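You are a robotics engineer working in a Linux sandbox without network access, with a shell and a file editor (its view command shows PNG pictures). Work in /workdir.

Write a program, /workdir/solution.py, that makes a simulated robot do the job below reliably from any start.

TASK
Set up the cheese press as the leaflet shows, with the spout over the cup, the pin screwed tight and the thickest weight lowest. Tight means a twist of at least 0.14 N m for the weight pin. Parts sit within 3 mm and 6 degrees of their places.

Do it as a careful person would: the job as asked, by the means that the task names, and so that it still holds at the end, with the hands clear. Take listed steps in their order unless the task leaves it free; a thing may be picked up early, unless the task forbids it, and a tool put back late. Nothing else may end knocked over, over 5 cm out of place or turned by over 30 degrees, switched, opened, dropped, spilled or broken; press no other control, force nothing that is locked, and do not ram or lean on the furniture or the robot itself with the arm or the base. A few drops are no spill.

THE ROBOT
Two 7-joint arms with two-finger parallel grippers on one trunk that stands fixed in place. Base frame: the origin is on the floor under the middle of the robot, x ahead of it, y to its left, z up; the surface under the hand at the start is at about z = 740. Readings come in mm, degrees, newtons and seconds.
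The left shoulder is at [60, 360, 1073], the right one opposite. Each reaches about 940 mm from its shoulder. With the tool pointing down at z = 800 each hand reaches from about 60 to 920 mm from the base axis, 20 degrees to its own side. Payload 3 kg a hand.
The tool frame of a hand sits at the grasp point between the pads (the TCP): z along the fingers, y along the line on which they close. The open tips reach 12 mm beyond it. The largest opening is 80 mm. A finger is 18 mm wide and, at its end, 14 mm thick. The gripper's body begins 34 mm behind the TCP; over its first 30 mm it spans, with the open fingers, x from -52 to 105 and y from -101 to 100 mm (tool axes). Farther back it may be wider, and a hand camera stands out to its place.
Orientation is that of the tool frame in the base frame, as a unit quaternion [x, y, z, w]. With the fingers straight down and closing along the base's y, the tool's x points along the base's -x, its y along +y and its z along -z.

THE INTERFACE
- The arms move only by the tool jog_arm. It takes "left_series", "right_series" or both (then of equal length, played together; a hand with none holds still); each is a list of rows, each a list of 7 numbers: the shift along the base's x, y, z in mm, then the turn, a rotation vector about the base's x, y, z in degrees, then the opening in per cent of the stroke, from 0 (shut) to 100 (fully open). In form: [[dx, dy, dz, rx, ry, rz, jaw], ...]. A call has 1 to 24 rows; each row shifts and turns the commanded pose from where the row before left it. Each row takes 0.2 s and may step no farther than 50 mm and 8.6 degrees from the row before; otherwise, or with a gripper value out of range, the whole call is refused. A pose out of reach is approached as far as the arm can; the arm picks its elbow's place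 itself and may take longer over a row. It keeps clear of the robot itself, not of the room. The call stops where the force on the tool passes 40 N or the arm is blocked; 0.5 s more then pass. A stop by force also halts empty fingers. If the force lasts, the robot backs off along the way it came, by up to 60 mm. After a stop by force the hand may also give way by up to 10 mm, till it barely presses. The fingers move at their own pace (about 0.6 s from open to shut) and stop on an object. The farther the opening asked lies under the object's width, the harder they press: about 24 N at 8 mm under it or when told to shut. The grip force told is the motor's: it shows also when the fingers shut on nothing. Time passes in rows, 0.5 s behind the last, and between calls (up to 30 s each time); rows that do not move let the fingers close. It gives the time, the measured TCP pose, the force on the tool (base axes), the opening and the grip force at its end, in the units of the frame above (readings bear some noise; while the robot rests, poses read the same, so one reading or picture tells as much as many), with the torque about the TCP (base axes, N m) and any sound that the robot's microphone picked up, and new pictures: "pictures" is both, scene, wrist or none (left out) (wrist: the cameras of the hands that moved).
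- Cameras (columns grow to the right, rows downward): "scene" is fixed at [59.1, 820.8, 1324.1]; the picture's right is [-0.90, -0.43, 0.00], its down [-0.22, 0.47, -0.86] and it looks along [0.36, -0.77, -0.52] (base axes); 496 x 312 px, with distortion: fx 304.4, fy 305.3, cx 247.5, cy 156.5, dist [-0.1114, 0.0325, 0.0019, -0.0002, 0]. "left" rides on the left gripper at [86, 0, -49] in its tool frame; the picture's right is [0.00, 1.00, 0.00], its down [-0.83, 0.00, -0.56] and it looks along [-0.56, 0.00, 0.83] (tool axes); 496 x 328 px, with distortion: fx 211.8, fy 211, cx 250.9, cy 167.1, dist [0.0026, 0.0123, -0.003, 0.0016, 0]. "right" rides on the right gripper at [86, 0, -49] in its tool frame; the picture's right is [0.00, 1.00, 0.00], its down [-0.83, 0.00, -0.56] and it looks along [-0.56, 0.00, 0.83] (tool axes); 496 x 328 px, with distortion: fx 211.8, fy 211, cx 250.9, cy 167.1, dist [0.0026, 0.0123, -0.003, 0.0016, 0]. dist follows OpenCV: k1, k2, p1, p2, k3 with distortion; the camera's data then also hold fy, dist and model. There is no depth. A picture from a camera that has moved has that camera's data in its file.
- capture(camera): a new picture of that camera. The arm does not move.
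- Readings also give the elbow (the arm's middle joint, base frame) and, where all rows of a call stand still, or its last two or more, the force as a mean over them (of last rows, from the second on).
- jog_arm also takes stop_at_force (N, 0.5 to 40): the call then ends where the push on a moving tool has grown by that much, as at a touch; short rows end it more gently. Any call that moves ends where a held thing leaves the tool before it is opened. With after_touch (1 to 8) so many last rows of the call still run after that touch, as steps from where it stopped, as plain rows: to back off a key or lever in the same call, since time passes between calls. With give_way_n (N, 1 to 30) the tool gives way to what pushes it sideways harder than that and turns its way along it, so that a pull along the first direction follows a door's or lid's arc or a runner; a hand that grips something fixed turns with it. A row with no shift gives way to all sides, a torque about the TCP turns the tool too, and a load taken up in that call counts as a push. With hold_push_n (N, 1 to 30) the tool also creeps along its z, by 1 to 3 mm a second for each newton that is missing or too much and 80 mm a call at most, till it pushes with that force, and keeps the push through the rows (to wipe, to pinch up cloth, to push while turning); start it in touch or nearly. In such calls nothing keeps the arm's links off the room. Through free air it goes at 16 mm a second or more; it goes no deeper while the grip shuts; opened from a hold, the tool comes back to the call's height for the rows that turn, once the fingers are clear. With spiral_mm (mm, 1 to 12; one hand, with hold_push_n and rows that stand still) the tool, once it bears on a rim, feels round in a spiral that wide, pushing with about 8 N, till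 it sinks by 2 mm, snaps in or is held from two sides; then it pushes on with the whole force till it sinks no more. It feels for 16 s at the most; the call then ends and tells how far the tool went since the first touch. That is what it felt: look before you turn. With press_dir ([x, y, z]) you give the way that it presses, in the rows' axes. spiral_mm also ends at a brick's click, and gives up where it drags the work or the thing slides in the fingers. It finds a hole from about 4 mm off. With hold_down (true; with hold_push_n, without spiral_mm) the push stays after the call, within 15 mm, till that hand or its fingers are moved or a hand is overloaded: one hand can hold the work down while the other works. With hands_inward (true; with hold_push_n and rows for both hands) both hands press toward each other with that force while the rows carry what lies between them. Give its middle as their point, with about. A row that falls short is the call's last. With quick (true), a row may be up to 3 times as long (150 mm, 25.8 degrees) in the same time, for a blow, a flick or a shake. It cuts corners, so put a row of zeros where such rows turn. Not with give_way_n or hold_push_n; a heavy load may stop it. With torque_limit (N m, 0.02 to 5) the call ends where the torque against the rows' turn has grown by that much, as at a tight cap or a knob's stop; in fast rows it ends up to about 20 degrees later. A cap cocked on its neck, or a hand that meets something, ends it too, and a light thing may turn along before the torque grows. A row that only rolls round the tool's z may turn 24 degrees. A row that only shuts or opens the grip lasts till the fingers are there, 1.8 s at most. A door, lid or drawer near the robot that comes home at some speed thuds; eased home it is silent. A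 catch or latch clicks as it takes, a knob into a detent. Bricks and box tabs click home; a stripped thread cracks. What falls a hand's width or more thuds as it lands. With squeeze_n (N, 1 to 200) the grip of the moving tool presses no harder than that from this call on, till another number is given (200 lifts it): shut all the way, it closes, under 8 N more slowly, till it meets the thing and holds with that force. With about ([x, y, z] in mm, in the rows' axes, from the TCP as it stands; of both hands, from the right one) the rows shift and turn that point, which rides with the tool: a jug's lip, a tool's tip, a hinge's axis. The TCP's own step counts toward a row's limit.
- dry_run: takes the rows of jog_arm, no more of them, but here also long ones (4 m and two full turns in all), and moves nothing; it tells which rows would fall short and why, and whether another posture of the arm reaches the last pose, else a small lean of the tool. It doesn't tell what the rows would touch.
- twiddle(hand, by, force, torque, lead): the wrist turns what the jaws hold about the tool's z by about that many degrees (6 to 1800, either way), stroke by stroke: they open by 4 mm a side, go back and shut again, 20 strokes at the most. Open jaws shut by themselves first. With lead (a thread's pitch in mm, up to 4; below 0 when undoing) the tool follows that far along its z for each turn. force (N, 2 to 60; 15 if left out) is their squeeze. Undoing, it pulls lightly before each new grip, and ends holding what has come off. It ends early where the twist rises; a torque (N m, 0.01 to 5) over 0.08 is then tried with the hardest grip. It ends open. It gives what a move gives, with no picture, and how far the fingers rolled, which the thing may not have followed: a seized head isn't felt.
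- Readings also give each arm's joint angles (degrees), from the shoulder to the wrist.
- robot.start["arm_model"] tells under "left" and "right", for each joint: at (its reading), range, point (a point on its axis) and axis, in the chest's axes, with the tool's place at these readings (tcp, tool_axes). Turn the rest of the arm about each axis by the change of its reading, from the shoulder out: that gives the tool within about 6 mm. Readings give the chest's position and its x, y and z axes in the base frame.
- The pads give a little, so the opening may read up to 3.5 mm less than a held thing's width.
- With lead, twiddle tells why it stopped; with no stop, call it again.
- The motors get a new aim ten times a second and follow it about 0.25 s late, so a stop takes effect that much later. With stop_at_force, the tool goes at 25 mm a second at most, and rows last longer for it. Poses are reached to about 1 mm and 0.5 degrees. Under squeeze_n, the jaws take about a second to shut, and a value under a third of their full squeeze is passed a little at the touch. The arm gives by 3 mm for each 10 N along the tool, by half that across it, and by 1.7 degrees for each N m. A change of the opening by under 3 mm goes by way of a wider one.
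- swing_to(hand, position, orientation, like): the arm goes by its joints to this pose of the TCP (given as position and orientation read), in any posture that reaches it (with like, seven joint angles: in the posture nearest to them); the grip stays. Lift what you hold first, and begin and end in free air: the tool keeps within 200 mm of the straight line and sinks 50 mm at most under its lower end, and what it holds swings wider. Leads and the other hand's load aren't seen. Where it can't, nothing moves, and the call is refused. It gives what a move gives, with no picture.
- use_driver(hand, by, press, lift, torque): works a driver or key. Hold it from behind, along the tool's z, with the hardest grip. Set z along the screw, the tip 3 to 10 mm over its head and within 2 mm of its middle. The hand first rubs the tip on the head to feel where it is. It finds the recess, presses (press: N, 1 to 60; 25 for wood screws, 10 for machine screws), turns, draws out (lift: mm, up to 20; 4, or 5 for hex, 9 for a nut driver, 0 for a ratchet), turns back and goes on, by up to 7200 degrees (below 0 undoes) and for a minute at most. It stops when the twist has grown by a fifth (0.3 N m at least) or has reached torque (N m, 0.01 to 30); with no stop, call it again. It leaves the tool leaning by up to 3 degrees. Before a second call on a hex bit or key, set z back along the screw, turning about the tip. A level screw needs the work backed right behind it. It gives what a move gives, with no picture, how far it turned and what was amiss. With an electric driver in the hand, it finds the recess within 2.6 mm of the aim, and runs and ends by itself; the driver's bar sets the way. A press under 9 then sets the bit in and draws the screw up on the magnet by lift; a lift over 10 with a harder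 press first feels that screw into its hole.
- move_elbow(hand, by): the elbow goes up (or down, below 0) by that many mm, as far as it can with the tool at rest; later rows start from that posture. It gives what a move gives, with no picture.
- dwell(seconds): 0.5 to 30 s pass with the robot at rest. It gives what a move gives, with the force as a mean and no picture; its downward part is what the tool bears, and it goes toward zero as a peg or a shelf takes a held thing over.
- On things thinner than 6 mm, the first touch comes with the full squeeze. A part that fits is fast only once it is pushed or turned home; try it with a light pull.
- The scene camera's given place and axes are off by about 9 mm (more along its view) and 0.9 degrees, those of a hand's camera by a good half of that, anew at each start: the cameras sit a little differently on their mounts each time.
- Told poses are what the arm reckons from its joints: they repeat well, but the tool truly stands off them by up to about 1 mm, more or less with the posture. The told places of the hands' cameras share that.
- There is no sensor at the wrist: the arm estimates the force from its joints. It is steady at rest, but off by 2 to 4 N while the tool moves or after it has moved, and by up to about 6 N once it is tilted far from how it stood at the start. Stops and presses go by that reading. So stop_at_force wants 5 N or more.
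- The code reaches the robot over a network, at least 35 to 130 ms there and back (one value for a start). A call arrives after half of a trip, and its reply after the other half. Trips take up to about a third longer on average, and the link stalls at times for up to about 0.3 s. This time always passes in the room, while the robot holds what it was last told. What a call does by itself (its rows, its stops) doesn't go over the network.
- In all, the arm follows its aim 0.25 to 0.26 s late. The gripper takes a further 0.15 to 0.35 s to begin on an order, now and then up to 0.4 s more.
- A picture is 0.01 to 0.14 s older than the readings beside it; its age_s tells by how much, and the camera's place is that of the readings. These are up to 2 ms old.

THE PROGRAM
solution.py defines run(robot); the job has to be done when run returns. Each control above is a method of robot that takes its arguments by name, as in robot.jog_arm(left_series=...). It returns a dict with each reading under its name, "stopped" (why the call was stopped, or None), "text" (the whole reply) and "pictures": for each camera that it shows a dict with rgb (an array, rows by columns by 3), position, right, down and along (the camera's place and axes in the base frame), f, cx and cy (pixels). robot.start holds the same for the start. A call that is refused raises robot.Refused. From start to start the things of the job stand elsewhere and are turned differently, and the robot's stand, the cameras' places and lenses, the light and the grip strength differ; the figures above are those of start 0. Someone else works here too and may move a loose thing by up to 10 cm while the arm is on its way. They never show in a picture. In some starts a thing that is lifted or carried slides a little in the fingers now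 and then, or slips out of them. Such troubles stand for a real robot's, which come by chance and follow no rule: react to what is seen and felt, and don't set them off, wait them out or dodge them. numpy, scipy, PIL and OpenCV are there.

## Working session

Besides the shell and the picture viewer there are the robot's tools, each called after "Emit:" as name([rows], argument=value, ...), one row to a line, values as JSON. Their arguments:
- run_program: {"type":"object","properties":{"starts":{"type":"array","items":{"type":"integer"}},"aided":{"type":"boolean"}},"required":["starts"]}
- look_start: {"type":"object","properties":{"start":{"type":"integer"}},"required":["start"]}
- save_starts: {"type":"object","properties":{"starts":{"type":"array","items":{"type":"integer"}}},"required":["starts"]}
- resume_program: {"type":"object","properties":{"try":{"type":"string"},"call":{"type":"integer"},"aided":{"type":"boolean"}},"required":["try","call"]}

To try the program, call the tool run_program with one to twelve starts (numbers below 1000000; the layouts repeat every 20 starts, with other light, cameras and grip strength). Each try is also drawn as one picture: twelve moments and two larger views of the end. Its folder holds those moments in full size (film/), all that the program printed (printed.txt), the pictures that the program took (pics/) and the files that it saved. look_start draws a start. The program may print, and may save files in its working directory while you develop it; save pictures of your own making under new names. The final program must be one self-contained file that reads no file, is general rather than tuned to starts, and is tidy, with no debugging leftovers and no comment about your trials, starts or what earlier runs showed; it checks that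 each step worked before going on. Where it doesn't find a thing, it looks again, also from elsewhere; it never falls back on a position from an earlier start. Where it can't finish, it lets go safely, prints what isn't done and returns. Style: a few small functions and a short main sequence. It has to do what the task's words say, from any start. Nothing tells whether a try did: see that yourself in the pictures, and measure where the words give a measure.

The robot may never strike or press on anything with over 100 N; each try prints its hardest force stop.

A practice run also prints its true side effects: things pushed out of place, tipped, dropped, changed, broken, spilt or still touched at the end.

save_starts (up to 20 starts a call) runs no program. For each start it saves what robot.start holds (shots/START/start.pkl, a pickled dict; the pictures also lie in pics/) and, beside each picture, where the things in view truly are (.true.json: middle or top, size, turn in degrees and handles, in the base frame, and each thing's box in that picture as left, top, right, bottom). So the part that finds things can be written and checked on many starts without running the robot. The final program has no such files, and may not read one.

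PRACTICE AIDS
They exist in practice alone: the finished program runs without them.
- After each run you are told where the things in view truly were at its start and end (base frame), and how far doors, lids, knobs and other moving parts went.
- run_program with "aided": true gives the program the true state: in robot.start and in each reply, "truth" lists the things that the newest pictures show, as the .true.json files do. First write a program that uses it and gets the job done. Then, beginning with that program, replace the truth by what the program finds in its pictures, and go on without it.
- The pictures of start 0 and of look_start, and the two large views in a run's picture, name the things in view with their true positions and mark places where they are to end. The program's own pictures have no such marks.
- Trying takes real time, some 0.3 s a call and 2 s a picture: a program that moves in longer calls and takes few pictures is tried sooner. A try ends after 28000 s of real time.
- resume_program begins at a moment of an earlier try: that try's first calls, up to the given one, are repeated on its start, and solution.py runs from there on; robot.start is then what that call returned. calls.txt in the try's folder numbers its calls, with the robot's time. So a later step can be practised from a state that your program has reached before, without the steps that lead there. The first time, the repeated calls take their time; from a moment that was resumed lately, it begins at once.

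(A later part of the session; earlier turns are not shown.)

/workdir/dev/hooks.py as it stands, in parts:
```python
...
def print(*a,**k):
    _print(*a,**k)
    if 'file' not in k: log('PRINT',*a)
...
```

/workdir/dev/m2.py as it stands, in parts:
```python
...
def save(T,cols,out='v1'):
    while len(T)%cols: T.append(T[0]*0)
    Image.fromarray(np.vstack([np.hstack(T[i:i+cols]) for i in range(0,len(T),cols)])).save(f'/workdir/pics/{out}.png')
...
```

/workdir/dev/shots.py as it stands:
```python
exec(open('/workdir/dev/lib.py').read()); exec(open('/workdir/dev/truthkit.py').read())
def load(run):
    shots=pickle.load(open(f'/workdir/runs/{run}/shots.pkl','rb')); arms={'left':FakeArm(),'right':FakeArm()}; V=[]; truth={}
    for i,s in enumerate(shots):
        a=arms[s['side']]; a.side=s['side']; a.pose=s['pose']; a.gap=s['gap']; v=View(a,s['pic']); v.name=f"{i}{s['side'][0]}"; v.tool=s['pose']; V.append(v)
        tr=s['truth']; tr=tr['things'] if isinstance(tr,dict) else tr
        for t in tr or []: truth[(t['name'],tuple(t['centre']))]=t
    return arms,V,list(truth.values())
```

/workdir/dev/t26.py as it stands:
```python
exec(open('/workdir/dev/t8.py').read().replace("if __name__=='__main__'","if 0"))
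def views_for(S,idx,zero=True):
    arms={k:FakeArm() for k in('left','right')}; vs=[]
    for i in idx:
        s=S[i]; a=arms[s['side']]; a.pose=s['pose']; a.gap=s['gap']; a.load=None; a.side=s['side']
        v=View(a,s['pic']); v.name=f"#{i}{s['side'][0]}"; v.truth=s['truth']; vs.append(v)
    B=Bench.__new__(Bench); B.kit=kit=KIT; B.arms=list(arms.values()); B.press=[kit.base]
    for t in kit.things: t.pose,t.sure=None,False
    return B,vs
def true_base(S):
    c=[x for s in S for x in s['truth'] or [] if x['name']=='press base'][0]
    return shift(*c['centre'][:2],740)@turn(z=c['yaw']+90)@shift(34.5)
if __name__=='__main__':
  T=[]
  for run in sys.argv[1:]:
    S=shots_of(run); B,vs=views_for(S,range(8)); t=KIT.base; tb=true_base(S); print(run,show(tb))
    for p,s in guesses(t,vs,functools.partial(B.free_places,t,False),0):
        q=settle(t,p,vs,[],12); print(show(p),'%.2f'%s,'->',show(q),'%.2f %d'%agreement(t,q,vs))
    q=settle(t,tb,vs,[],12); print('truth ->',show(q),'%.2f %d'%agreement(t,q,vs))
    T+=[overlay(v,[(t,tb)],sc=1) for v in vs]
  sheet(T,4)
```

Emit:
run_program(starts=[110,111,112,113,114,115,116,117,118,119])

```text
start 110: the program ran to its end; ended at 1058 s after 485 calls; force stops 0; side effects: none; picture: runs/026_start110/film.png
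truly, at the start (base frame, mm): press base middle [432.0, -31.0, 767.0], turned -177.0 degrees; guide post middle [617.0, -202.0, 834.0], turned -90.0 degrees; guide post middle [617.0, -257.0, 834.0], turned -90.0 degrees; guide post middle [617.0, -312.0, 834.0], turned -90.0 degrees; guide post middle [617.0, -367.0, 834.0], turned -90.0 degrees; drip tray middle [413.0, 186.0, 758.0], turned 14.0 degrees; filled cheese mould middle [347.0, 389.0, 788.0], turned 54.0 degrees; mould follower middle [694.0, -373.0, 761.0], turned -78.0 degrees; pusher block middle [481.0, -557.0, 760.0], turned -63.0 degrees; press plate middle [602.0, 302.0, 778.0], turned 81.0 degrees; thick weight middle [324.0, -443.0, 763.0], turned 159.0 degrees; medium weight middle [369.0, -236.0, 757.0], turned -4.0 degrees; thin weight middle [430.0, -360.0, 754.0], turned -172.0 degrees; whey cup middle [596.0, -452.0, 769.0], turned -95.0 degrees; weight pin middle [706.0, -489.0, 769.0], turned -96.0 degrees; parts board middle [492.0, 258.0, 748.0], turned -90.0 degrees
truly, at the end (base frame, mm): press base middle [432.0, -31.0, 767.0], turned -177.0 degrees; guide post middle [511.0, -106.0, 854.0], turned -99.0 degrees; guide post middle [506.0, -16.0, 854.0], turned -54.0 degrees; guide post middle [361.0, -114.0, 854.0], turned -98.0 degrees; guide post middle [357.0, -24.0, 854.0], turned -41.0 degrees; drip tray middle [432.0, -47.0, 800.0], turned -177.0 degrees; filled cheese mould middle [433.0, -66.0, 834.0], turned -25.0 degrees; pusher block middle [433.0, -66.0, 879.0], turned -36.0 degrees; press plate middle [433.0, -66.0, 922.0], turned 3.0 degrees; thick weight middle [433.0, -66.0, 928.0], turned -143.0 degrees; medium weight middle [434.0, -66.0, 952.0], turned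 -27.0 degrees; thin weight middle [433.0, -65.0, 967.0], turned -135.0 degrees; whey cup middle [429.0, 38.0, 765.0], turned -37.0 degrees; weight pin middle [433.0, -66.0, 962.0], turned -48.0 degrees
The press is set up.

start 111: the program ran to its end; ended at 1048 s after 500 calls; force stops 0; side effects: none; picture: runs/026_start111/film.png
truly, at the start (base frame, mm): press base middle [537.0, -88.0, 767.0], turned -87.0 degrees; guide post middle [617.0, -252.0, 834.0], turned -90.0 degrees; guide post middle [617.0, -307.0, 834.0], turned -90.0 degrees; guide post middle [617.0, -362.0, 834.0], turned -90.0 degrees; guide post middle [617.0, -417.0, 834.0], turned -90.0 degrees; drip tray middle [407.0, 138.0, 758.0], turned -94.0 degrees; filled cheese mould middle [406.0, 383.0, 788.0], turned -29.0 degrees; mould follower middle [361.0, -96.0, 757.0], turned 98.0 degrees; pusher block middle [347.0, -347.0, 768.0], turned 174.0 degrees; press plate middle [607.0, 270.0, 777.0], turned -89.0 degrees; thick weight middle [341.0, -247.0, 763.0], turned 99.0 degrees; medium weight middle [540.0, -409.0, 757.0], turned 8.0 degrees; thin weight middle [391.0, -624.0, 746.0], turned 175.0 degrees; whey cup middle [790.0, -367.0, 761.0], turned -81.0 degrees; weight pin middle [710.0, -332.0, 769.0], turned -1.0 degrees; parts board middle [491.0, 216.0, 748.0], turned -94.0 degrees
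truly, at the end (base frame, mm): press base middle [537.0, -88.0, 767.0], turned -87.0 degrees; guide post middle [612.0, -8.0, 854.0], turned -98.0 degrees; guide post middle [620.0, -158.0, 854.0], turned -120.0 degrees; guide post middle [522.0, -14.0, 854.0], turned -8.0 degrees; guide post middle [531.0, -163.0, 854.0], turned -53.0 degrees; drip tray middle [553.0, -87.0, 800.0], turned -87.0 degrees; filled cheese mould middle [571.0, -86.0, 834.0], turned -52.0 degrees; press plate middle [571.0, -86.0, 922.0], turned -87.0 degrees; thick weight middle [571.0, -86.0, 928.0], turned 122.0 degrees; medium weight middle [570.0, -86.0, 952.0], turned 42.0 degrees; thin weight middle [571.0, -86.0, 967.0], turned -117.0 degrees; whey cup middle [468.0, -93.0, 765.0], turned -33.0 degrees; weight pin middle [571.0, -86.0, 962.0], turned 22.0 degrees; parts board middle [492.0, -372.0, 754.0], turned -90.0 degrees
post: it slipped out of the fingers
tray: it slipped out of the fingers
The press is set up.

start 112: the program ran to its end; ended at 425 s after 130 calls; force stops 0; side effects: none; picture: runs/026_start112/film.png
truly, at the start (base frame, mm): press base middle [618.0, -32.0, 767.0], turned -90.0 degrees; guide post middle [717.0, -202.0, 834.0], turned -90.0 degrees; guide post middle [717.0, -257.0, 834.0], turned -90.0 degrees; guide post middle [717.0, -312.0, 834.0], turned -90.0 degrees; guide post middle [717.0, -367.0, 834.0], turned -90.0 degrees; drip tray middle [494.0, 143.0, 758.0], turned 88.0 degrees; filled cheese mould middle [488.0, 429.0, 786.0], turned 141.0 degrees; mould follower middle [630.0, -315.0, 765.0], turned -70.0 degrees; pusher block middle [694.0, -567.0, 760.0], turned 108.0 degrees; press plate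 middle [665.0, 200.0, 780.0], turned -91.0 degrees; thick weight middle [449.0, -464.0, 763.0], turned -109.0 degrees; medium weight middle [432.0, -126.0, 749.0], turned -34.0 degrees; thin weight middle [825.0, -326.0, 746.0], turned 122.0 degrees; whey cup middle [840.0, -428.0, 761.0], turned 168.0 degrees; weight pin middle [751.0, -116.0, 769.0], turned 67.0 degrees; parts board middle [576.0, 246.0, 748.0], turned -91.0 degrees
truly, at the end (base frame, mm): press base middle [618.0, -32.0, 767.0], turned -90.0 degrees; guide post middle [717.0, -202.0, 834.0], turned -90.0 degrees; guide post middle [717.0, -257.0, 834.0], turned -90.0 degrees; guide post middle [717.0, -312.0, 834.0], turned -90.0 degrees; guide post middle [717.0, -367.0, 834.0], turned -90.0 degrees; drip tray middle [494.0, 143.0, 758.0], turned 88.0 degrees; filled cheese mould middle [488.0, 429.0, 786.0], turned 141.0 degrees; mould follower middle [630.0, -315.0, 765.0], turned -70.0 degrees; pusher block middle [694.0, -567.0, 760.0], turned 108.0 degrees; press plate middle [665.0, 200.0, 780.0], turned -91.0 degrees; thick weight middle [449.0, -464.0, 763.0], turned -109.0 degrees; medium weight middle [432.0, -126.0, 749.0], turned -34.0 degrees; thin weight middle [825.0, -326.0, 746.0], turned 122.0 degrees; whey cup middle [877.0, -396.0, 765.0], turned -158.0 degrees; weight pin middle [751.0, -116.0, 769.0], turned 67.0 degrees
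cup: it slipped out of the fingers
cup: the cup is out of reach
cup: the cup is out of reach
cup: the cup is out of reach
cup: the cup is out of reach
cup: the cup is out of reach
Stopped: the cup could not be put in place. Not done: cup, post, post, post, post, tray, mould, follower, pusher, plate, pin, thick weight, medium weight, thin weight

start 113: the program ran to its end; ended at 949 s after 469 calls; force stops 0; side effects: none; picture: runs/026_start113/film.png
truly, at the start (base frame, mm): press base middle [568.0, -82.0, 767.0], turned -90.0 degrees; guide post middle [667.0, -252.0, 834.0], turned -90.0 degrees; guide post middle [667.0, -307.0, 834.0], turned -90.0 degrees; guide post middle [667.0, -362.0, 834.0], turned -90.0 degrees; guide post middle [667.0, -417.0, 834.0], turned -90.0 degrees; drip tray middle [450.0, 127.0, 758.0], turned 48.0 degrees; filled cheese mould middle [529.0, 324.0, 788.0], turned 117.0 degrees; mould follower middle [557.0, -267.0, 765.0], turned -90.0 degrees; pusher block middle [497.0, -568.0, 760.0], turned 141.0 degrees; press plate middle [673.0, 154.0, 780.0], turned -91.0 degrees; thick weight middle [411.0, -462.0, 763.0], turned 47.0 degrees; medium weight middle [592.0, -445.0, 757.0], turned -84.0 degrees; thin weight middle [437.0, -372.0, 754.0], turned -90.0 degrees; whey cup middle [585.0, -557.0, 765.0], turned 155.0 degrees; weight pin middle [499.0, -350.0, 777.0], turned 53.0 degrees; parts board middle [542.0, 208.0, 748.0], turned -90.0 degrees
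truly, at the end (base frame, mm): press base middle [567.0, -82.0, 767.0], turned -90.0 degrees; guide post middle [557.0, -7.0, 854.0], turned -34.0 degrees; guide post middle [647.0, -7.0, 854.0], turned -101.0 degrees; guide post middle [647.0, -157.0, 854.0], turned -34.0 degrees; guide post middle [557.0, -157.0, 854.0], turned -56.0 degrees; drip tray middle [584.0, -82.0, 800.0], turned -91.0 degrees; filled cheese mould middle [602.0, -82.0, 834.0], turned 62.0 degrees; press plate middle [602.0, -82.0, 922.0], turned -90.0 degrees; thick weight middle [601.0, -82.0, 928.0], turned 92.0 degrees; medium weight middle [601.0, -81.0, 952.0], turned -44.0 degrees; thin weight middle [602.0, -81.0, 967.0], turned -60.0 degrees; whey cup middle [497.0, -82.0, 765.0], turned -126.0 degrees; weight pin middle [602.0, -82.0, 962.0], turned 78.0 degrees; parts board middle [542.0, -372.0, 754.0], turned -90.0 degrees
The press is set up.

start 114: the program ran to its end; ended at 981 s after 467 calls; force stops 0; side effects: none; picture: runs/026_start114/film.png
truly, at the start (base frame, mm): press base middle [518.0, -77.0, 767.0], turned -94.0 degrees; guide post middle [617.0, -252.0, 834.0], turned -90.0 degrees; guide post middle [617.0, -307.0, 834.0], turned -90.0 degrees; guide post middle [617.0, -362.0, 834.0], turned -90.0 degrees; guide post middle [617.0, -417.0, 834.0], turned -90.0 degrees; drip tray middle [407.0, 131.0, 758.0], turned -13.0 degrees; filled cheese mould middle [333.0, 306.0, 788.0], turned 41.0 degrees; mould follower middle [330.0, -474.0, 765.0], turned 138.0 degrees; pusher block middle [355.0, -35.0, 760.0], turned -172.0 degrees; press plate middle [587.0, 192.0, 780.0], turned -84.0 degrees; thick weight middle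 [445.0, -558.0, 760.0], turned 169.0 degrees; medium weight middle [422.0, -267.0, 757.0], turned -94.0 degrees; thin weight middle [439.0, -454.0, 754.0], turned 23.0 degrees; whey cup middle [339.0, -257.0, 769.0], turned 168.0 degrees; weight pin middle [534.0, -617.0, 769.0], turned 51.0 degrees; parts board middle [493.0, 227.0, 748.0], turned -84.0 degrees
truly, at the end (base frame, mm): press base middle [518.0, -77.0, 767.0], turned -94.0 degrees; guide post middle [502.0, -151.0, 854.0], turned -50.0 degrees; guide post middle [592.0, -157.0, 854.0], turned -105.0 degrees; guide post middle [512.0, -1.0, 854.0], turned -48.0 degrees; guide post middle [602.0, -7.0, 854.0], turned -16.0 degrees; drip tray middle [534.0, -77.0, 800.0], turned -94.0 degrees; filled cheese mould middle [553.0, -79.0, 834.0], turned 32.0 degrees; press plate middle [553.0, -79.0, 922.0], turned -94.0 degrees; thick weight middle [553.0, -79.0, 928.0], turned -80.0 degrees; medium weight middle [553.0, -79.0, 952.0], turned -77.0 degrees; thin weight middle [553.0, -78.0, 967.0], turned 70.0 degrees; whey cup middle [448.0, -72.0, 765.0], turned -137.0 degrees; weight pin middle [553.0, -79.0, 962.0], turned 112.0 degrees; parts board middle [492.0, -372.0, 754.0], turned -90.0 degrees
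The press is set up.

start 115: the program ran to its end; ended at 988 s after 476 calls; force stops 0; side effects: none; picture: runs/026_start115/film.png
truly, at the start (base frame, mm): press base middle [481.0, -117.0, 767.0], turned -94.0 degrees; guide post middle [567.0, -302.0, 834.0], turned -90.0 degrees; guide post middle [567.0, -357.0, 834.0], turned -90.0 degrees; guide post middle [567.0, -412.0, 834.0], turned -90.0 degrees; guide post middle [567.0, -467.0, 834.0], turned -90.0 degrees; drip tray middle [339.0, 98.0, 758.0], turned -88.0 degrees; filled cheese mould middle [314.0, 303.0, 788.0], turned -36.0 degrees; mould follower middle [489.0, -320.0, 765.0], turned -3.0 degrees; pusher block middle [379.0, -408.0, 768.0], turned 90.0 degrees; press plate middle [593.0, 198.0, 780.0], turned -8.0 degrees; thick weight middle [496.0, -485.0, 763.0], turned -77.0 degrees; medium weight middle [286.0, -415.0, 757.0], turned 31.0 degrees; thin weight middle [279.0, -218.0, 746.0], turned 19.0 degrees; whey cup middle [495.0, -596.0, 767.0], turned -103.0 degrees; weight pin middle [334.0, -623.0, 769.0], turned -70.0 degrees; leaflet middle [759.0, -135.0, 873.0], turned -89.0 degrees
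truly, at the end (base frame, mm): press base middle [480.0, -117.0, 767.0], turned -94.0 degrees; guide post middle [554.0, -197.0, 854.0], turned -83.0 degrees; guide post middle [565.0, -48.0, 854.0], turned -106.0 degrees; guide post middle [465.0, -191.0, 854.0], turned -61.0 degrees; guide post middle [475.0, -41.0, 854.0], turned -15.0 degrees; drip tray middle [496.0, -118.0, 800.0], turned -94.0 degrees; filled cheese mould middle [515.0, -119.0, 834.0], turned 4.0 degrees; pusher block middle [516.0, -120.0, 879.0], turned -179.0 degrees; press plate middle [515.0, -119.0, 922.0], turned -94.0 degrees; thick weight middle [515.0, -120.0, 928.0], turned -36.0 degrees; medium weight middle [514.0, -120.0, 952.0], turned 71.0 degrees; thin weight middle [514.0, -120.0, 967.0], turned 40.0 degrees; whey cup middle [411.0, -112.0, 765.0], turned -21.0 degrees; weight pin middle [515.0, -119.0, 962.0], turned 1.0 degrees; parts board middle [442.0, -422.0, 754.0], turned -90.0 degrees
The press is set up.

start 116: the program ran to its end; ended at 1021 s after 504 calls; force stops 0; side effects: none; picture: runs/026_start116/film.png
truly, at the start (base frame, mm): press base middle [668.0, -32.0, 767.0], turned -90.0 degrees; guide post middle [767.0, -202.0, 834.0], turned -90.0 degrees; guide post middle [767.0, -257.0, 834.0], turned -90.0 degrees; guide post middle [767.0, -312.0, 834.0], turned -90.0 degrees; guide post middle [767.0, -367.0, 834.0], turned -90.0 degrees; drip tray middle [563.0, 167.0, 758.0], turned -86.0 degrees; filled cheese mould middle [578.0, 352.0, 788.0], turned -1.0 degrees; mould follower middle [892.0, -349.0, 757.0], turned -86.0 degrees; pusher block middle [659.0, -281.0, 768.0], turned -86.0 degrees; press plate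 middle [789.0, 280.0, 779.0], turned -179.0 degrees; thick weight middle [524.0, -539.0, 755.0], turned 130.0 degrees; medium weight middle [509.0, -212.0, 757.0], turned -177.0 degrees; thin weight middle [584.0, -307.0, 754.0], turned 9.0 degrees; whey cup middle [694.0, -556.0, 761.0], turned 107.0 degrees; weight pin middle [723.0, -162.0, 777.0], turned 75.0 degrees; parts board middle [634.0, 257.0, 748.0], turned -86.0 degrees
truly, at the end (base frame, mm): press base middle [668.0, -32.0, 767.0], turned -90.0 degrees; guide post middle [747.0, 43.0, 854.0], turned -102.0 degrees; guide post middle [747.0, -107.0, 854.0], turned -101.0 degrees; guide post middle [657.0, -107.0, 854.0], turned -79.0 degrees; guide post middle [657.0, 43.0, 854.0], turned -11.0 degrees; drip tray middle [684.0, -32.0, 800.0], turned -90.0 degrees; filled cheese mould middle [702.0, -32.0, 834.0], turned -67.0 degrees; mould follower middle [702.0, -32.0, 866.0], turned 4.0 degrees; press plate middle [702.0, -32.0, 922.0], turned 90.0 degrees; thick weight middle [701.0, -32.0, 928.0], turned 176.0 degrees; medium weight middle [702.0, -33.0, 952.0], turned -171.0 degrees; thin weight middle [702.0, -32.0, 967.0], turned 29.0 degrees; whey cup middle [600.0, -32.0, 765.0], turned 122.0 degrees
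The press is set up.

start 117: the program ran to its end; ended at 515 s after 269 calls; force stops 0; side effects: none; picture: runs/026_start117/film.png
truly, at the start (base frame, mm): press base middle [463.0, -82.0, 767.0], turned -90.0 degrees; guide post middle [567.0, -252.0, 834.0], turned -90.0 degrees; guide post middle [567.0, -307.0, 834.0], turned -90.0 degrees; guide post middle [567.0, -362.0, 834.0], turned -90.0 degrees; guide post middle [567.0, -417.0, 834.0], turned -90.0 degrees; drip tray middle [329.0, 178.0, 758.0], turned -102.0 degrees; filled cheese mould middle [305.0, 371.0, 788.0], turned -149.0 degrees; mould follower middle [679.0, -414.0, 757.0], turned -146.0 degrees; pusher block middle [514.0, -302.0, 768.0], turned 89.0 degrees; press plate middle [549.0, 172.0, 780.0], turned 85.0 degrees; thick weight middle [360.0, -504.0, 763.0], turned -49.0 degrees; medium weight middle [415.0, -285.0, 757.0], turned 153.0 degrees; thin weight middle [466.0, -466.0, 754.0], turned -55.0 degrees; whey cup middle [423.0, -608.0, 761.0], turned 53.0 degrees; weight pin middle [260.0, -510.0, 769.0], turned -81.0 degrees; parts board middle [442.0, -372.0, 754.0], turned -90.0 degrees
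truly, at the end (base frame, mm): press base middle [463.0, -82.0, 767.0], turned -90.0 degrees; guide post middle [542.0, -6.0, 854.0], turned -94.0 degrees; guide post middle [543.0, -156.0, 854.0], turned -104.0 degrees; guide post middle [452.0, -7.0, 854.0], turned -10.0 degrees; guide post middle [453.0, -157.0, 854.0], turned -55.0 degrees; drip tray middle [398.0, 223.0, 758.0], turned -100.0 degrees; filled cheese mould middle [305.0, 371.0, 788.0], turned -149.0 degrees; mould follower middle [679.0, -414.0, 757.0], turned -146.0 degrees; pusher block middle [514.0, -302.0, 768.0], turned 89.0 degrees; press plate middle [549.0, 172.0, 780.0], turned 85.0 degrees; thick weight middle [360.0, -504.0, 763.0], turned -49.0 degrees; medium weight middle [415.0, -285.0, 757.0], turned 153.0 degrees; thin weight middle [466.0, -466.0, 754.0], turned -55.0 degrees; whey cup middle [394.0, -82.0, 765.0], turned 94.0 degrees; weight pin middle [260.0, -510.0, 769.0], turned -81.0 degrees; parts board middle [442.0, -372.0, 754.0], turned -90.0 degrees
tray: the arm was stopped: stopped in row 2 (left hand): the force on the tool changed by as much as was asked; the commanded pose now lies on the row's line, as far along as the tool got
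tray: the arm was stopped: stopped in row 2 (left hand): the force on the tool changed by as much as was asked; the commanded pose now lies on the row's line, as far along as the tool got
tray: the arm was stopped: stopped in row 2 (left hand): the force on the tool changed by as much as was asked; the commanded pose now lies on the row's line, as far along as the tool got
tray: the arm was stopped: stopped in row 2 (left hand): the force on the tool changed by as much as was asked; the commanded pose now lies on the row's line, as far along as the tool got
tray: the arm was stopped: stopped in row 2 (left hand): the force on the tool changed by as much as was asked; the commanded pose now lies on the row's line, as far along as the tool got
tray: the arm was stopped: stopped in row 2 (left hand): the force on the tool changed by as much as was asked; the commanded pose now lies on the row's line, as far along as the tool got
Stopped: the tray could not be put in place. Not done: tray, mould, follower, pusher, plate, pin, thick weight, medium weight, thin weight

start 118: the program ran to its end; ended at 954 s after 458 calls; force stops 0; side effects: none; picture: runs/026_start118/film.png
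truly, at the start (base frame, mm): press base middle [600.0, -9.0, 767.0], turned -93.0 degrees; guide post middle [667.0, -202.0, 834.0], turned -90.0 degrees; guide post middle [667.0, -257.0, 834.0], turned -90.0 degrees; guide post middle [667.0, -312.0, 834.0], turned -90.0 degrees; guide post middle [667.0, -367.0, 834.0], turned -90.0 degrees; drip tray middle [470.0, 181.0, 758.0], turned -89.0 degrees; filled cheese mould middle [402.0, 330.0, 788.0], turned -38.0 degrees; mould follower middle [404.0, -196.0, 765.0], turned 119.0 degrees; pusher block middle [481.0, -549.0, 760.0], turned -35.0 degrees; press plate middle [636.0, 237.0, 780.0], turned -89.0 degrees; thick weight middle [405.0, -401.0, 763.0], turned -72.0 degrees; medium weight middle [532.0, -446.0, 757.0], turned -85.0 degrees; thin weight middle [424.0, -64.0, 746.0], turned 138.0 degrees; whey cup middle [767.0, -472.0, 761.0], turned -47.0 degrees; weight pin middle [553.0, -375.0, 777.0], turned -9.0 degrees; parts board middle [546.0, 281.0, 748.0], turned -89.0 degrees
truly, at the end (base frame, mm): press base middle [600.0, -9.0, 767.0], turned -93.0 degrees; guide post middle [682.0, 63.0, 854.0], turned -84.0 degrees; guide post middle [676.0, -87.0, 854.0], turned -104.0 degrees; guide post middle [586.0, -84.0, 854.0], turned -59.0 degrees; guide post middle [592.0, 66.0, 854.0], turned -14.0 degrees; drip tray middle [616.0, -10.0, 800.0], turned -93.0 degrees; filled cheese mould middle [634.0, -11.0, 834.0], turned -53.0 degrees; pusher block middle [635.0, -12.0, 879.0], turned 57.0 degrees; press plate middle [634.0, -11.0, 922.0], turned -93.0 degrees; thick weight middle [634.0, -11.0, 928.0], turned -35.0 degrees; medium weight middle [633.0, -10.0, 952.0], turned -42.0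 degrees; thin weight middle [634.0, -11.0, 967.0], turned 130.0 degrees; whey cup middle [530.0, -6.0, 765.0], turned -36.0 degrees; weight pin middle [634.0, -11.0, 962.0], turned 23.0 degrees
The press is set up.

start 119: the program ran to its end; ended at 1482 s after 688 calls; force stops 0; side effects: none; picture: runs/026_start119/film.png
truly, at the start (base frame, mm): press base middle [594.0, 27.0, 767.0], turned -89.0 degrees; guide post middle [717.0, -152.0, 834.0], turned -90.0 degrees; guide post middle [717.0, -207.0, 834.0], turned -90.0 degrees; guide post middle [717.0, -262.0, 834.0], turned -90.0 degrees; guide post middle [717.0, -317.0, 834.0], turned -90.0 degrees; drip tray middle [534.0, 254.0, 758.0], turned -85.0 degrees; filled cheese mould middle [474.0, 398.0, 788.0], turned -89.0 degrees; mould follower middle [607.0, -167.0, 765.0], turned -90.0 degrees; pusher block middle [569.0, -487.0, 760.0], turned -179.0 degrees; press plate middle [696.0, 426.0, 776.0], turned 174.0 degrees; thick weight middle [696.0, -483.0, 755.0], turned -94.0 degrees; medium weight middle [577.0, -266.0, 757.0], turned 158.0 degrees; thin weight middle [426.0, -292.0, 754.0], turned -66.0 degrees; whey cup middle [541.0, -415.0, 769.0], turned -13.0 degrees; weight pin middle [638.0, -383.0, 777.0], turned -128.0 degrees; parts board middle [592.0, -272.0, 754.0], turned -90.0 degrees
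truly, at the end (base frame, mm): press base middle [594.0, 27.0, 767.0], turned -89.0 degrees; guide post middle [675.0, -47.0, 854.0], turned -100.0 degrees; guide post middle [585.0, -49.0, 854.0], turned -78.0 degrees; guide post middle [582.0, 102.0, 854.0], turned -79.0 degrees; guide post middle [672.0, 103.0, 854.0], turned -100.0 degrees; drip tray middle [610.0, 27.0, 800.0], turned -89.0 degrees; filled cheese mould middle [629.0, 27.0, 834.0], turned 138.0 degrees; pusher block middle [628.0, 26.0, 879.0], turned 85.0 degrees; press plate middle [629.0, 27.0, 922.0], turned 91.0 degrees; thick weight middle [629.0, 26.0, 928.0], turned -48.0 degrees; medium weight middle [629.0, 26.0, 952.0], turned -175.0 degrees; thin weight middle [629.0, 27.0, 967.0], turned -40.0 degrees; whey cup middle [524.0, 26.0, 765.0], turned 18.0 degrees; weight pin middle [629.0, 27.0, 962.0], turned -91.0 degrees
tray: the tray does not sit in its place
pusher: it slipped out of the fingers
pusher: the pusher does not stay where it is seen
The press is set up.
```

View /workdir/runs/026_start117/film.png

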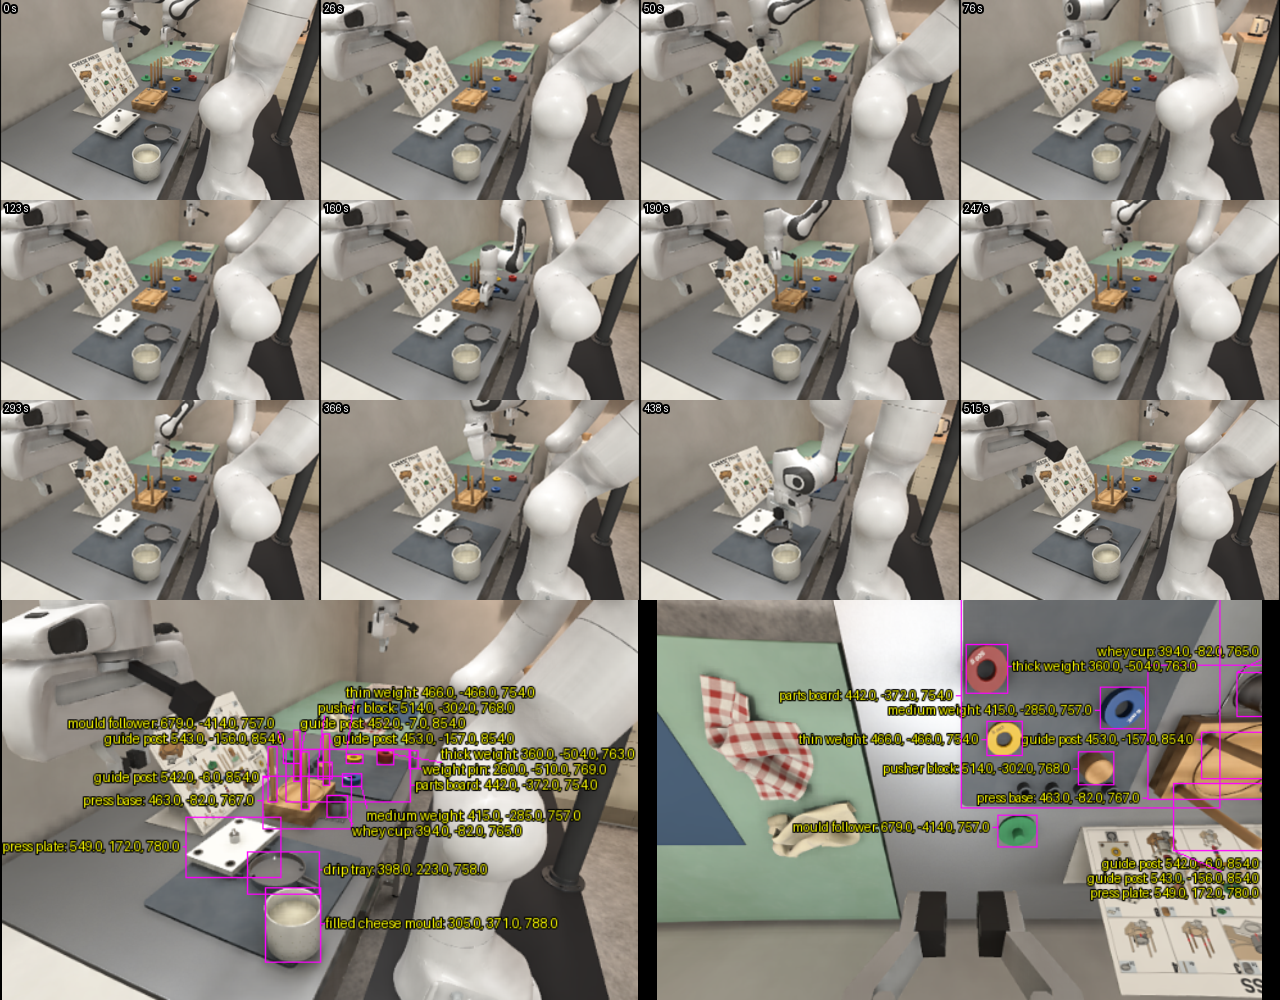

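```bash
cd /workdir; sed -n 195,270p runs/026_start117/calls.txt | tr '\n' ';'; ls runs/026_start117/pics | tail -40 | tr '\n' ' '
```

```text
195 368.7 s capture;196 371.8 s jog_arm;197 371.8 s capture;198 383.6 s jog_arm;199 388.7 s jog_arm;200 394.1 s jog_arm;201 396.2 s jog_arm;202 396.2 s capture;203 397.5 s jog_arm;204 399.5 s jog_arm;205 401.4 s jog_arm;206 401.5 s capture;207 407.0 s jog_arm;208 412.5 s jog_arm;209 414.4 s jog_arm;210 418.5 s jog_arm;211 418.6 s capture;212 419.8 s jog_arm;213 422.7 s jog_arm;214 422.8 s capture;215 424.3 s jog_arm;216 426.6 s jog_arm;217 426.7 s capture;218 428.2 s jog_arm;219 430.2 s jog_arm;220 431.1 s jog_arm;221 433.6 s jog_arm;222 438.3 s jog_arm;223 438.3 s capture;224 439.5 s jog_arm;225 441.8 s jog_arm;226 441.9 s capture;227 443.3 s jog_arm;228 445.3 s jog_arm;229 446.3 s jog_arm;230 448.7 s jog_arm;231 453.4 s jog_arm;232 453.4 s capture;233 454.6 s jog_arm;234 457.1 s jog_arm;235 457.2 s capture;236 458.6 s jog_arm;237 460.6 s jog_arm;238 461.6 s jog_arm;239 464.0 s jog_arm;240 468.4 s jog_arm;241 468.4 s capture;242 469.6 s jog_arm;243 472.1 s jog_arm;244 472.1 s capture;245 473.6 s jog_arm;246 475.5 s jog_arm;247 476.4 s jog_arm;248 478.9 s jog_arm;249 483.4 s jog_arm;250 483.4 s capture;251 484.6 s jog_arm;252 487.1 s jog_arm;253 487.2 s capture;254 488.7 s jog_arm;255 490.6 s jog_arm;256 491.5 s jog_arm;257 494.0 s jog_arm;258 498.6 s jog_arm;259 498.7 s capture;260 499.8 s jog_arm;261 502.4 s jog_arm;262 502.4 s capture;263 503.9 s jog_arm;264 506.0 s jog_arm;265 506.9 s jog_arm;266 509.4 s jog_arm;267 510.2 s jog_arm;268 511.4 s jog_arm;269 515.4 s jog_arm;218_left.json 218_left.png 221_left.json 221_left.png 225_left.json 225_left.png 227_left.json 227_left.png 229_left.json 229_left.png 235_right.json 235_right.png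 239_right.json 239_right.png 245_left.json 245_left.png 248_left.json 248_left.png 251_left.json 251_left.png 258_left.json 258_left.png 261_left.json 261_left.png 267_left.json 267_left.png 270_left.json 270_left.png 277_left.json 277_left.png 280_left.json 280_left.png 286_left.json 286_left.png 290_left.json 290_left.png 296_left.json 296_left.png 299_left.json 299_left.png 
```

```bash
cd /workdir && python3 - <<'E'
from PIL import Image
import json
ns=['225','227','229','245','248','251','258','261','299']
im=Image.new('RGB',(496*3,328*3))
for i,n in enumerate(ns):
    im.paste(Image.open(f'runs/026_start117/pics/{n}_left.png'),(496*(i%3),328*(i//3)))
    d=json.load(open(f'runs/026_start117/pics/{n}_left.json')); print(n,d['position'],d['along'])
im.save('/tmp/a.png')
E
```

```text
225 [236.7, 159.3, 1139.6] [0.3291, 0.0385, -0.9436]
227 [297.3, 273.1, 1140.4] [0.1475, -0.2896, -0.9457]
229 [425.2, 256.3, 1140.0] [-0.2218, -0.2423, -0.9446]
245 [329.9, 159.7, 953.8] [0.2066, 0.5261, -0.825]
248 [331.2, 160.2, 896.4] [0.2026, 0.5274, -0.8252]
251 [331.5, 160.2, 851.5] [0.2004, 0.5249, -0.8272]
258 [331.9, 160.9, 895.8] [0.2062, 0.5262, -0.825]
261 [330.6, 160.8, 851.7] [0.2122, 0.5199, -0.8275]
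299 [332.3, 159.3, 851.1] [0.193, 0.5335, -0.8235]
```

View /tmp/a.png

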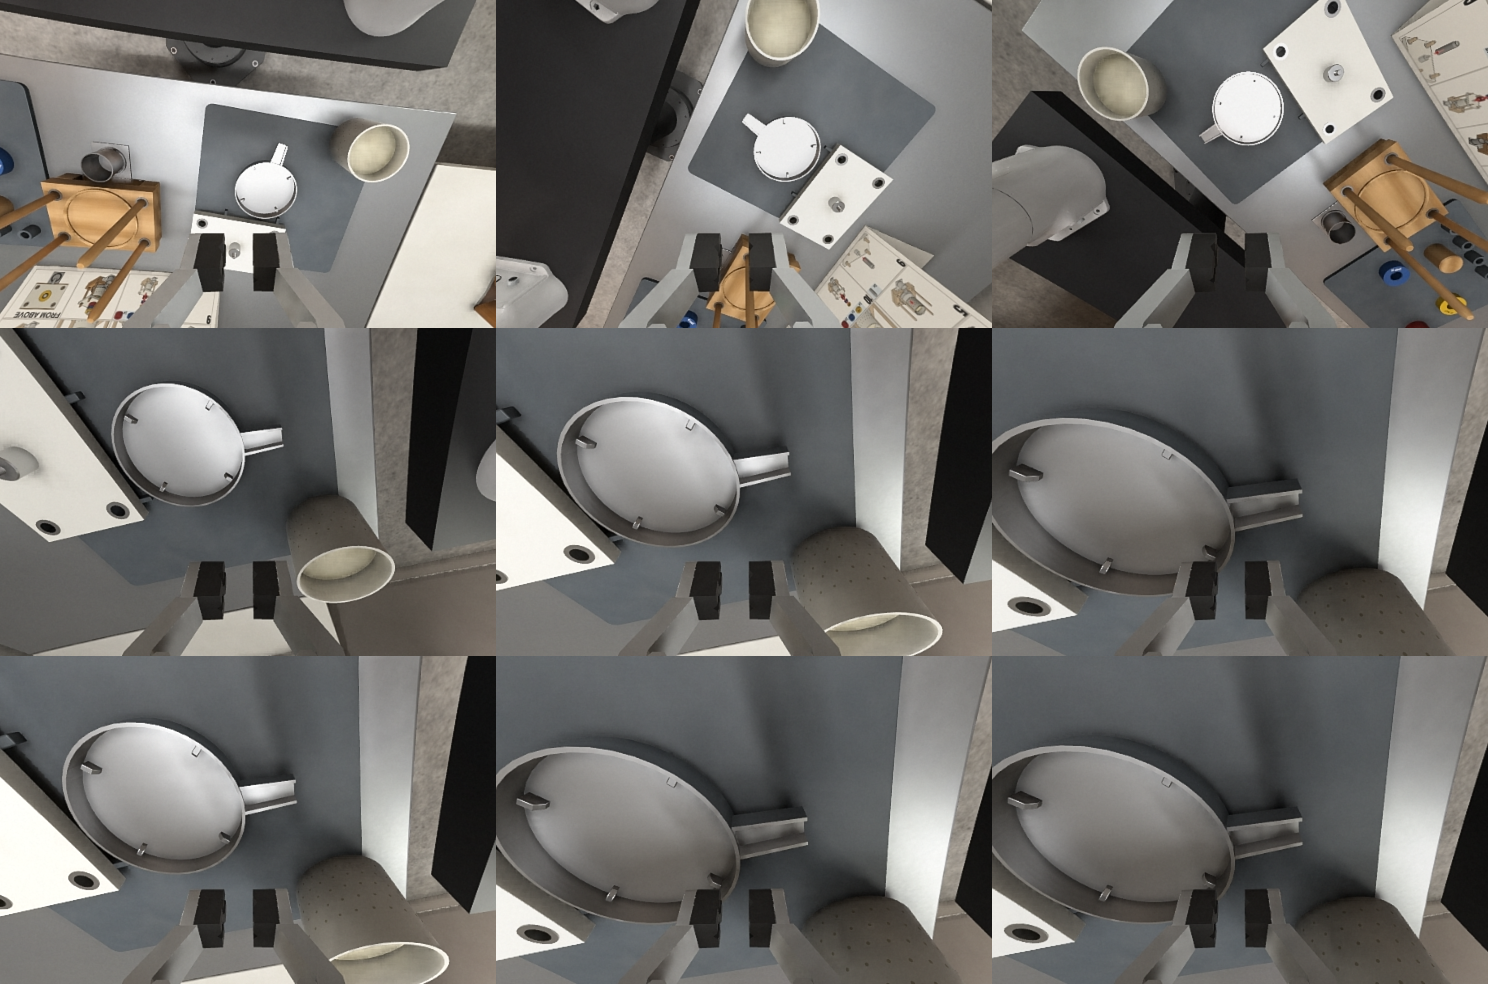

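View /workdir/runs/026_start112/film.png

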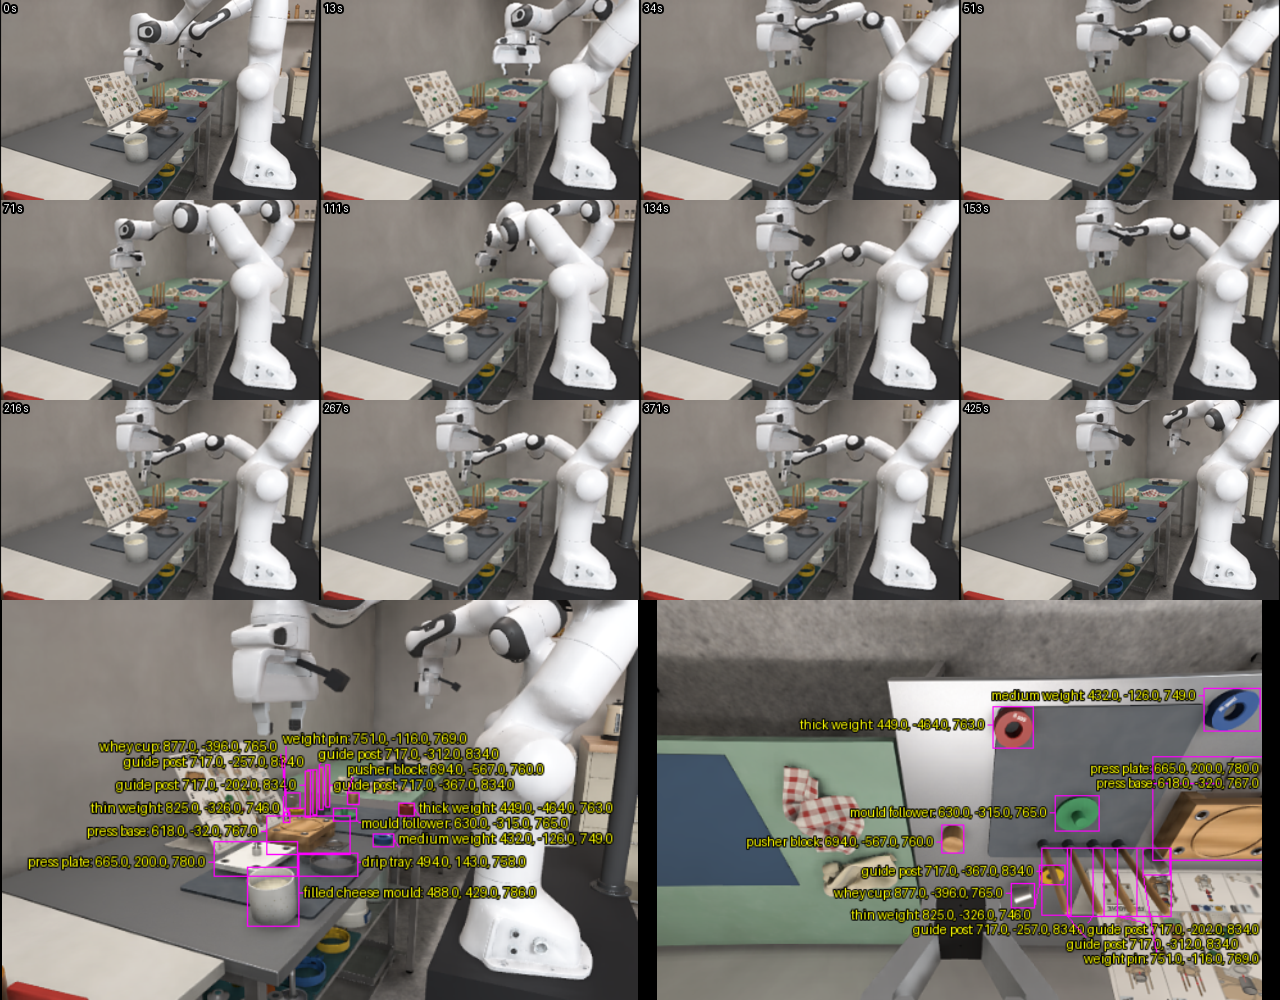

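```bash
cd /workdir && cat dev/t27.py; cat dev/t28.py; cat dev/replay.py; cat runs/026_start112/calls.txt | tr '\n' ';' | cut -c1-3500; ls runs/026_start112/pics | grep png | tr '\n' ' '; cat runs/026_start112/pics/$(ls runs/026_start112/pics | grep json | tail -1)
```

```text
exec(open('/workdir/dev/t26.py').read().split("\nif __name__")[0])
# base search + calibration replay
for r in sorted(sum([glob.glob(f'/workdir/runs/{a}*') for a in sys.argv[1:]],[])):
    run=os.path.basename(r); S=shots_of(run); B,vs=views_for(S,range(8)); t=KIT.base; tb=true_base(S)
    ok=B.search(t,vs); out=f"{run} {ok} %.2f dyaw %.0f z %.0f"%(agreement(t,t.pose,vs)[0],wrapped(heading(t.pose)-heading(tb)),t.pose[2,3]) if ok else f'{run} NOT FOUND'
    if ok and 'calibrated' in open(r+'/log.txt').read():
      p0=t.pose
      for side in('right','left'):
        idx=[i for i in range(8,min(19,len(S))) if S[i]['side']==side and abs(S[i]['pose'][2,3]-1020)<2][:5]
        _,cv=views_for(S,idx); start=shift(*p0[:2,3],TABLE)@turn(z=heading(p0))
        p=pull(t,start,cv,[10,10,1,.05,.05,5],(),start,(12,12,8,6,4,3,2,1.5,1.5),True)
        out+=f" | {side} {len(idx)} %.2f flip %.2f min %.2f"%(agreement(t,p,cv)[0],agreement(t,p@turn(z=180),cv)[0],min(agreement(t,p,[v])[0] for v in cv))
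    print(out,flush=True)
exec(open('/workdir/dev/lib.py').read())
def load_state(f):
    st=pickle.load(open(f,'rb')); B=Bench(types.SimpleNamespace(start=st['start']))
    for t,(p,s) in zip(B.kit.things,st['things']): t.pose,t.sure=p,s
    B.press=[B.kit.things[i] for i in st['press']]; return B
if __name__=='__main__':
  B=load_state('/workdir/runs/019_start63/state_219.pkl'); t=B.kit.tray; H=B.heights(t); goal=B.kit.base.pose@shift(z=50)
  for name,pose in(('seen',t.pose),('goal',goal),('level',levelled(t.pose))):
   for pitch,fam in list(grips(t,(0,10,-10,20,-20))):
    for arm in B.arms:
        c=strain(arm,t,pose,pose@fam,H); c[~clear_of(t,fam)]=np.inf; print(name,pitch,arm.side,np.isfinite(c).sum(),'%.1f'%c.min(),SPINS[np.isfinite(c)][:12])
exec(open('/workdir/dev/shots.py').read())
def shots_of(run): return pickle.load(open(f'/workdir/runs/{run}/shots.pkl','rb'))
def scene(shots,i,mounts=None):
    """bench, view for shot i with the state just after the picture"""
    s=shots[i]; B=Bench.__new__(Bench); B.kit=kit=Kit(); st=s['state']
    for t,(p,u) in zip(kit.things,st['things']): t.pose,t.sure=p,u
    B.press=[kit.things[k] for k in st['press']]
    a=FakeArm(); a.mount=(mounts or st['mounts'])[s['side']=='left']; a.pose=s['pose']; a.gap=s['gap']; a.load=kit.things[s['load']] if s['load'] is not None else None; a.side=s['side']; B.arms=[a]
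    v=View(a,s['pic']); v.name=f"#{i}{s['side'][0]}"; v.truth=s['truth']; return B,v
def zoom(v,items,point,half=45,sc=5,others=(),plain=False):
    c=v.project(np.array([point],float))[0]; im=overlay(v,[] if plain else items,others,sc=sc,mask=False)
    H,W=im.shape[:2]; x,y=int(W-(c[0]+.5)*sc),int(H-(c[1]+.5)*sc); h=half*sc
    im=np.pad(im,((2*h,2*h),(2*h,2*h),(0,0)))[y+h:y+3*h,x+h:x+3*h].copy(); cv2.putText(im,v.name,(3,12),0,.45,(255,255,0)); return im
1 1.4 s jog_arm;2 2.4 s jog_arm;3 3.3 s jog_arm;4 6.3 s jog_arm;5 9.7 s jog_arm;6 9.8 s capture;7 13.3 s jog_arm;8 13.4 s capture;9 17.1 s jog_arm;10 17.1 s capture;11 20.1 s jog_arm;12 20.4 s capture;13 21.2 s jog_arm;14 24.6 s jog_arm;15 26.7 s jog_arm;16 26.8 s capture;17 30.3 s jog_arm;18 30.4 s capture;19 34.2 s jog_arm;20 34.3 s capture;21 37.2 s jog_arm;22 37.3 s capture;23 44.7 s jog_arm;24 44.8 s capture;25 47.7 s jog_arm;26 47.8 s capture;27 51.3 s jog_arm;28 51.4 s capture;29 54.1 s jog_arm;30 54.2 s capture;31 56.9 s jog_arm;32 56.9 s capture;33 58.6 s jog_arm;34 64.0 s jog_arm;35 66.3 s jog_arm;36 71.2 s jog_arm;37 71.3 s capture;38 74.2 s jog_arm;39 74.3 s capture;40 77.0 s jog_arm;41 77.1 s capture;42 79.8 s jog_arm;43 79.9 s capture;44 110.7 s jog_arm;45 116.1 s jog_arm;46 118.7 s jog_arm;47 123.7 s jog_arm;48 123.8 s capture;49 124.8 s jog_arm;50 127.0 s jog_arm;51 129.2 s jog_arm;52 129.3 s capture;53 130.3 s jog_arm;54 132.3 s jog_arm;55 134.5 s jog_arm;56 136.3 s jog_arm;57 138.1 s jog_arm;58 141.0 s jog_arm;59 142.6 s jog_arm;60 143.9 s jog_arm;61 146.2 s jog_arm;62 146.2 s capture;63 149.3 s jog_arm;64 149.4 s capture;65 152.6 s jog_arm;66 152.7 s capture;67 163.4 s jog_arm;68 166.2 s jog_arm;69 166.2 s capture;70 169.1 s jog_arm;71 169.2 s capture;72 172.7 s jog_arm;73 172.8 s capture;74 176.4 s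 jog_arm;75 176.5 s capture;76 177.6 s jog_arm;77 180.0 s jog_arm;78 180.1 s capture;79 215.6 s jog_arm;80 219.3 s jog_arm;81 219.4 s capture;82 222.3 s jog_arm;83 222.3 s capture;84 225.1 s jog_arm;85 225.2 s capture;86 228.1 s jog_arm;87 228.2 s capture;88 229.3 s jog_arm;89 231.7 s jog_arm;90 231.8 s capture;91 267.3 s jog_arm;92 270.9 s jog_arm;93 271.0 s capture;94 273.9 s jog_arm;95 273.9 s capture;96 276.9 s jog_arm;97 277.0 s capture;98 280.1 s jog_arm;99 280.1 s capture;100 281.2 s jog_arm;101 283.9 s jog_arm;102 283.9 s capture;103 319.3 s jog_arm;104 322.9 s jog_arm;105 323.0 s capture;106 326.0 s jog_arm;107 326.0 s capture;108 328.7 s jog_arm;109 328.8 s capture;110 331.5 s jog_arm;111 331.6 s capture;112 332.6 s jog_arm;113 335.0 s jog_arm;114 335.1 s capture;115 370.6 s jog_arm;116 374.2 s jog_arm;117 374.2 s capture;118 376.9 s jog_arm;119 377.0 s capture;120 379.7 s jog_arm;121 379.8 s capture;122 382.4 s jog_arm;123 382.5 s capture;124 383.6 s jog_arm;125 386.0 s jog_arm;126 386.1 s capture;127 416.9 s jog_arm;128 422.4 s jog_arm;129 423.6 s jog_arm;130 424.5 s jog_arm;
000_left.png 000_right.png 000_scene.png 007_left.png 010_left.png 012_left.png 015_left.png 020_right.png 022_right.png 025_right.png 027_right.png 030_right.png 032_right.png 035_right.png 037_right.png 040_right.png 047_left.png 049_left.png 052_left.png 054_left.png 061_right.png 066_right.png 078_right.png 080_right.png 083_right.png 087_right.png 089_right.png 092_right.png 094_right.png 097_right.png 101_right.png 103_right.png 105_right.png 108_right.png 111_right.png 115_right.png 117_right.png 119_right.png 121_right.png 125_right.png 129_right.png 131_right.png 133_right.png 135_right.png 138_right.png 142_right.png 144_right.png 146_right.png 148_right.png 151_right.png {"position":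 [916.9, -393.6, 941.9], "right": [-0.356, -0.9345, -0.001], "down": [-0.8828, 0.3359, 0.3282], "along": [-0.3064, 0.1177, -0.9446], "f": 211.8, "cx": 250.9, "cy": 167.1, "fy": 211.0, "dist": [0.0026, 0.0123, -0.003, 0.0016, 0], "model": "radial", "age_s": 0.049}
```

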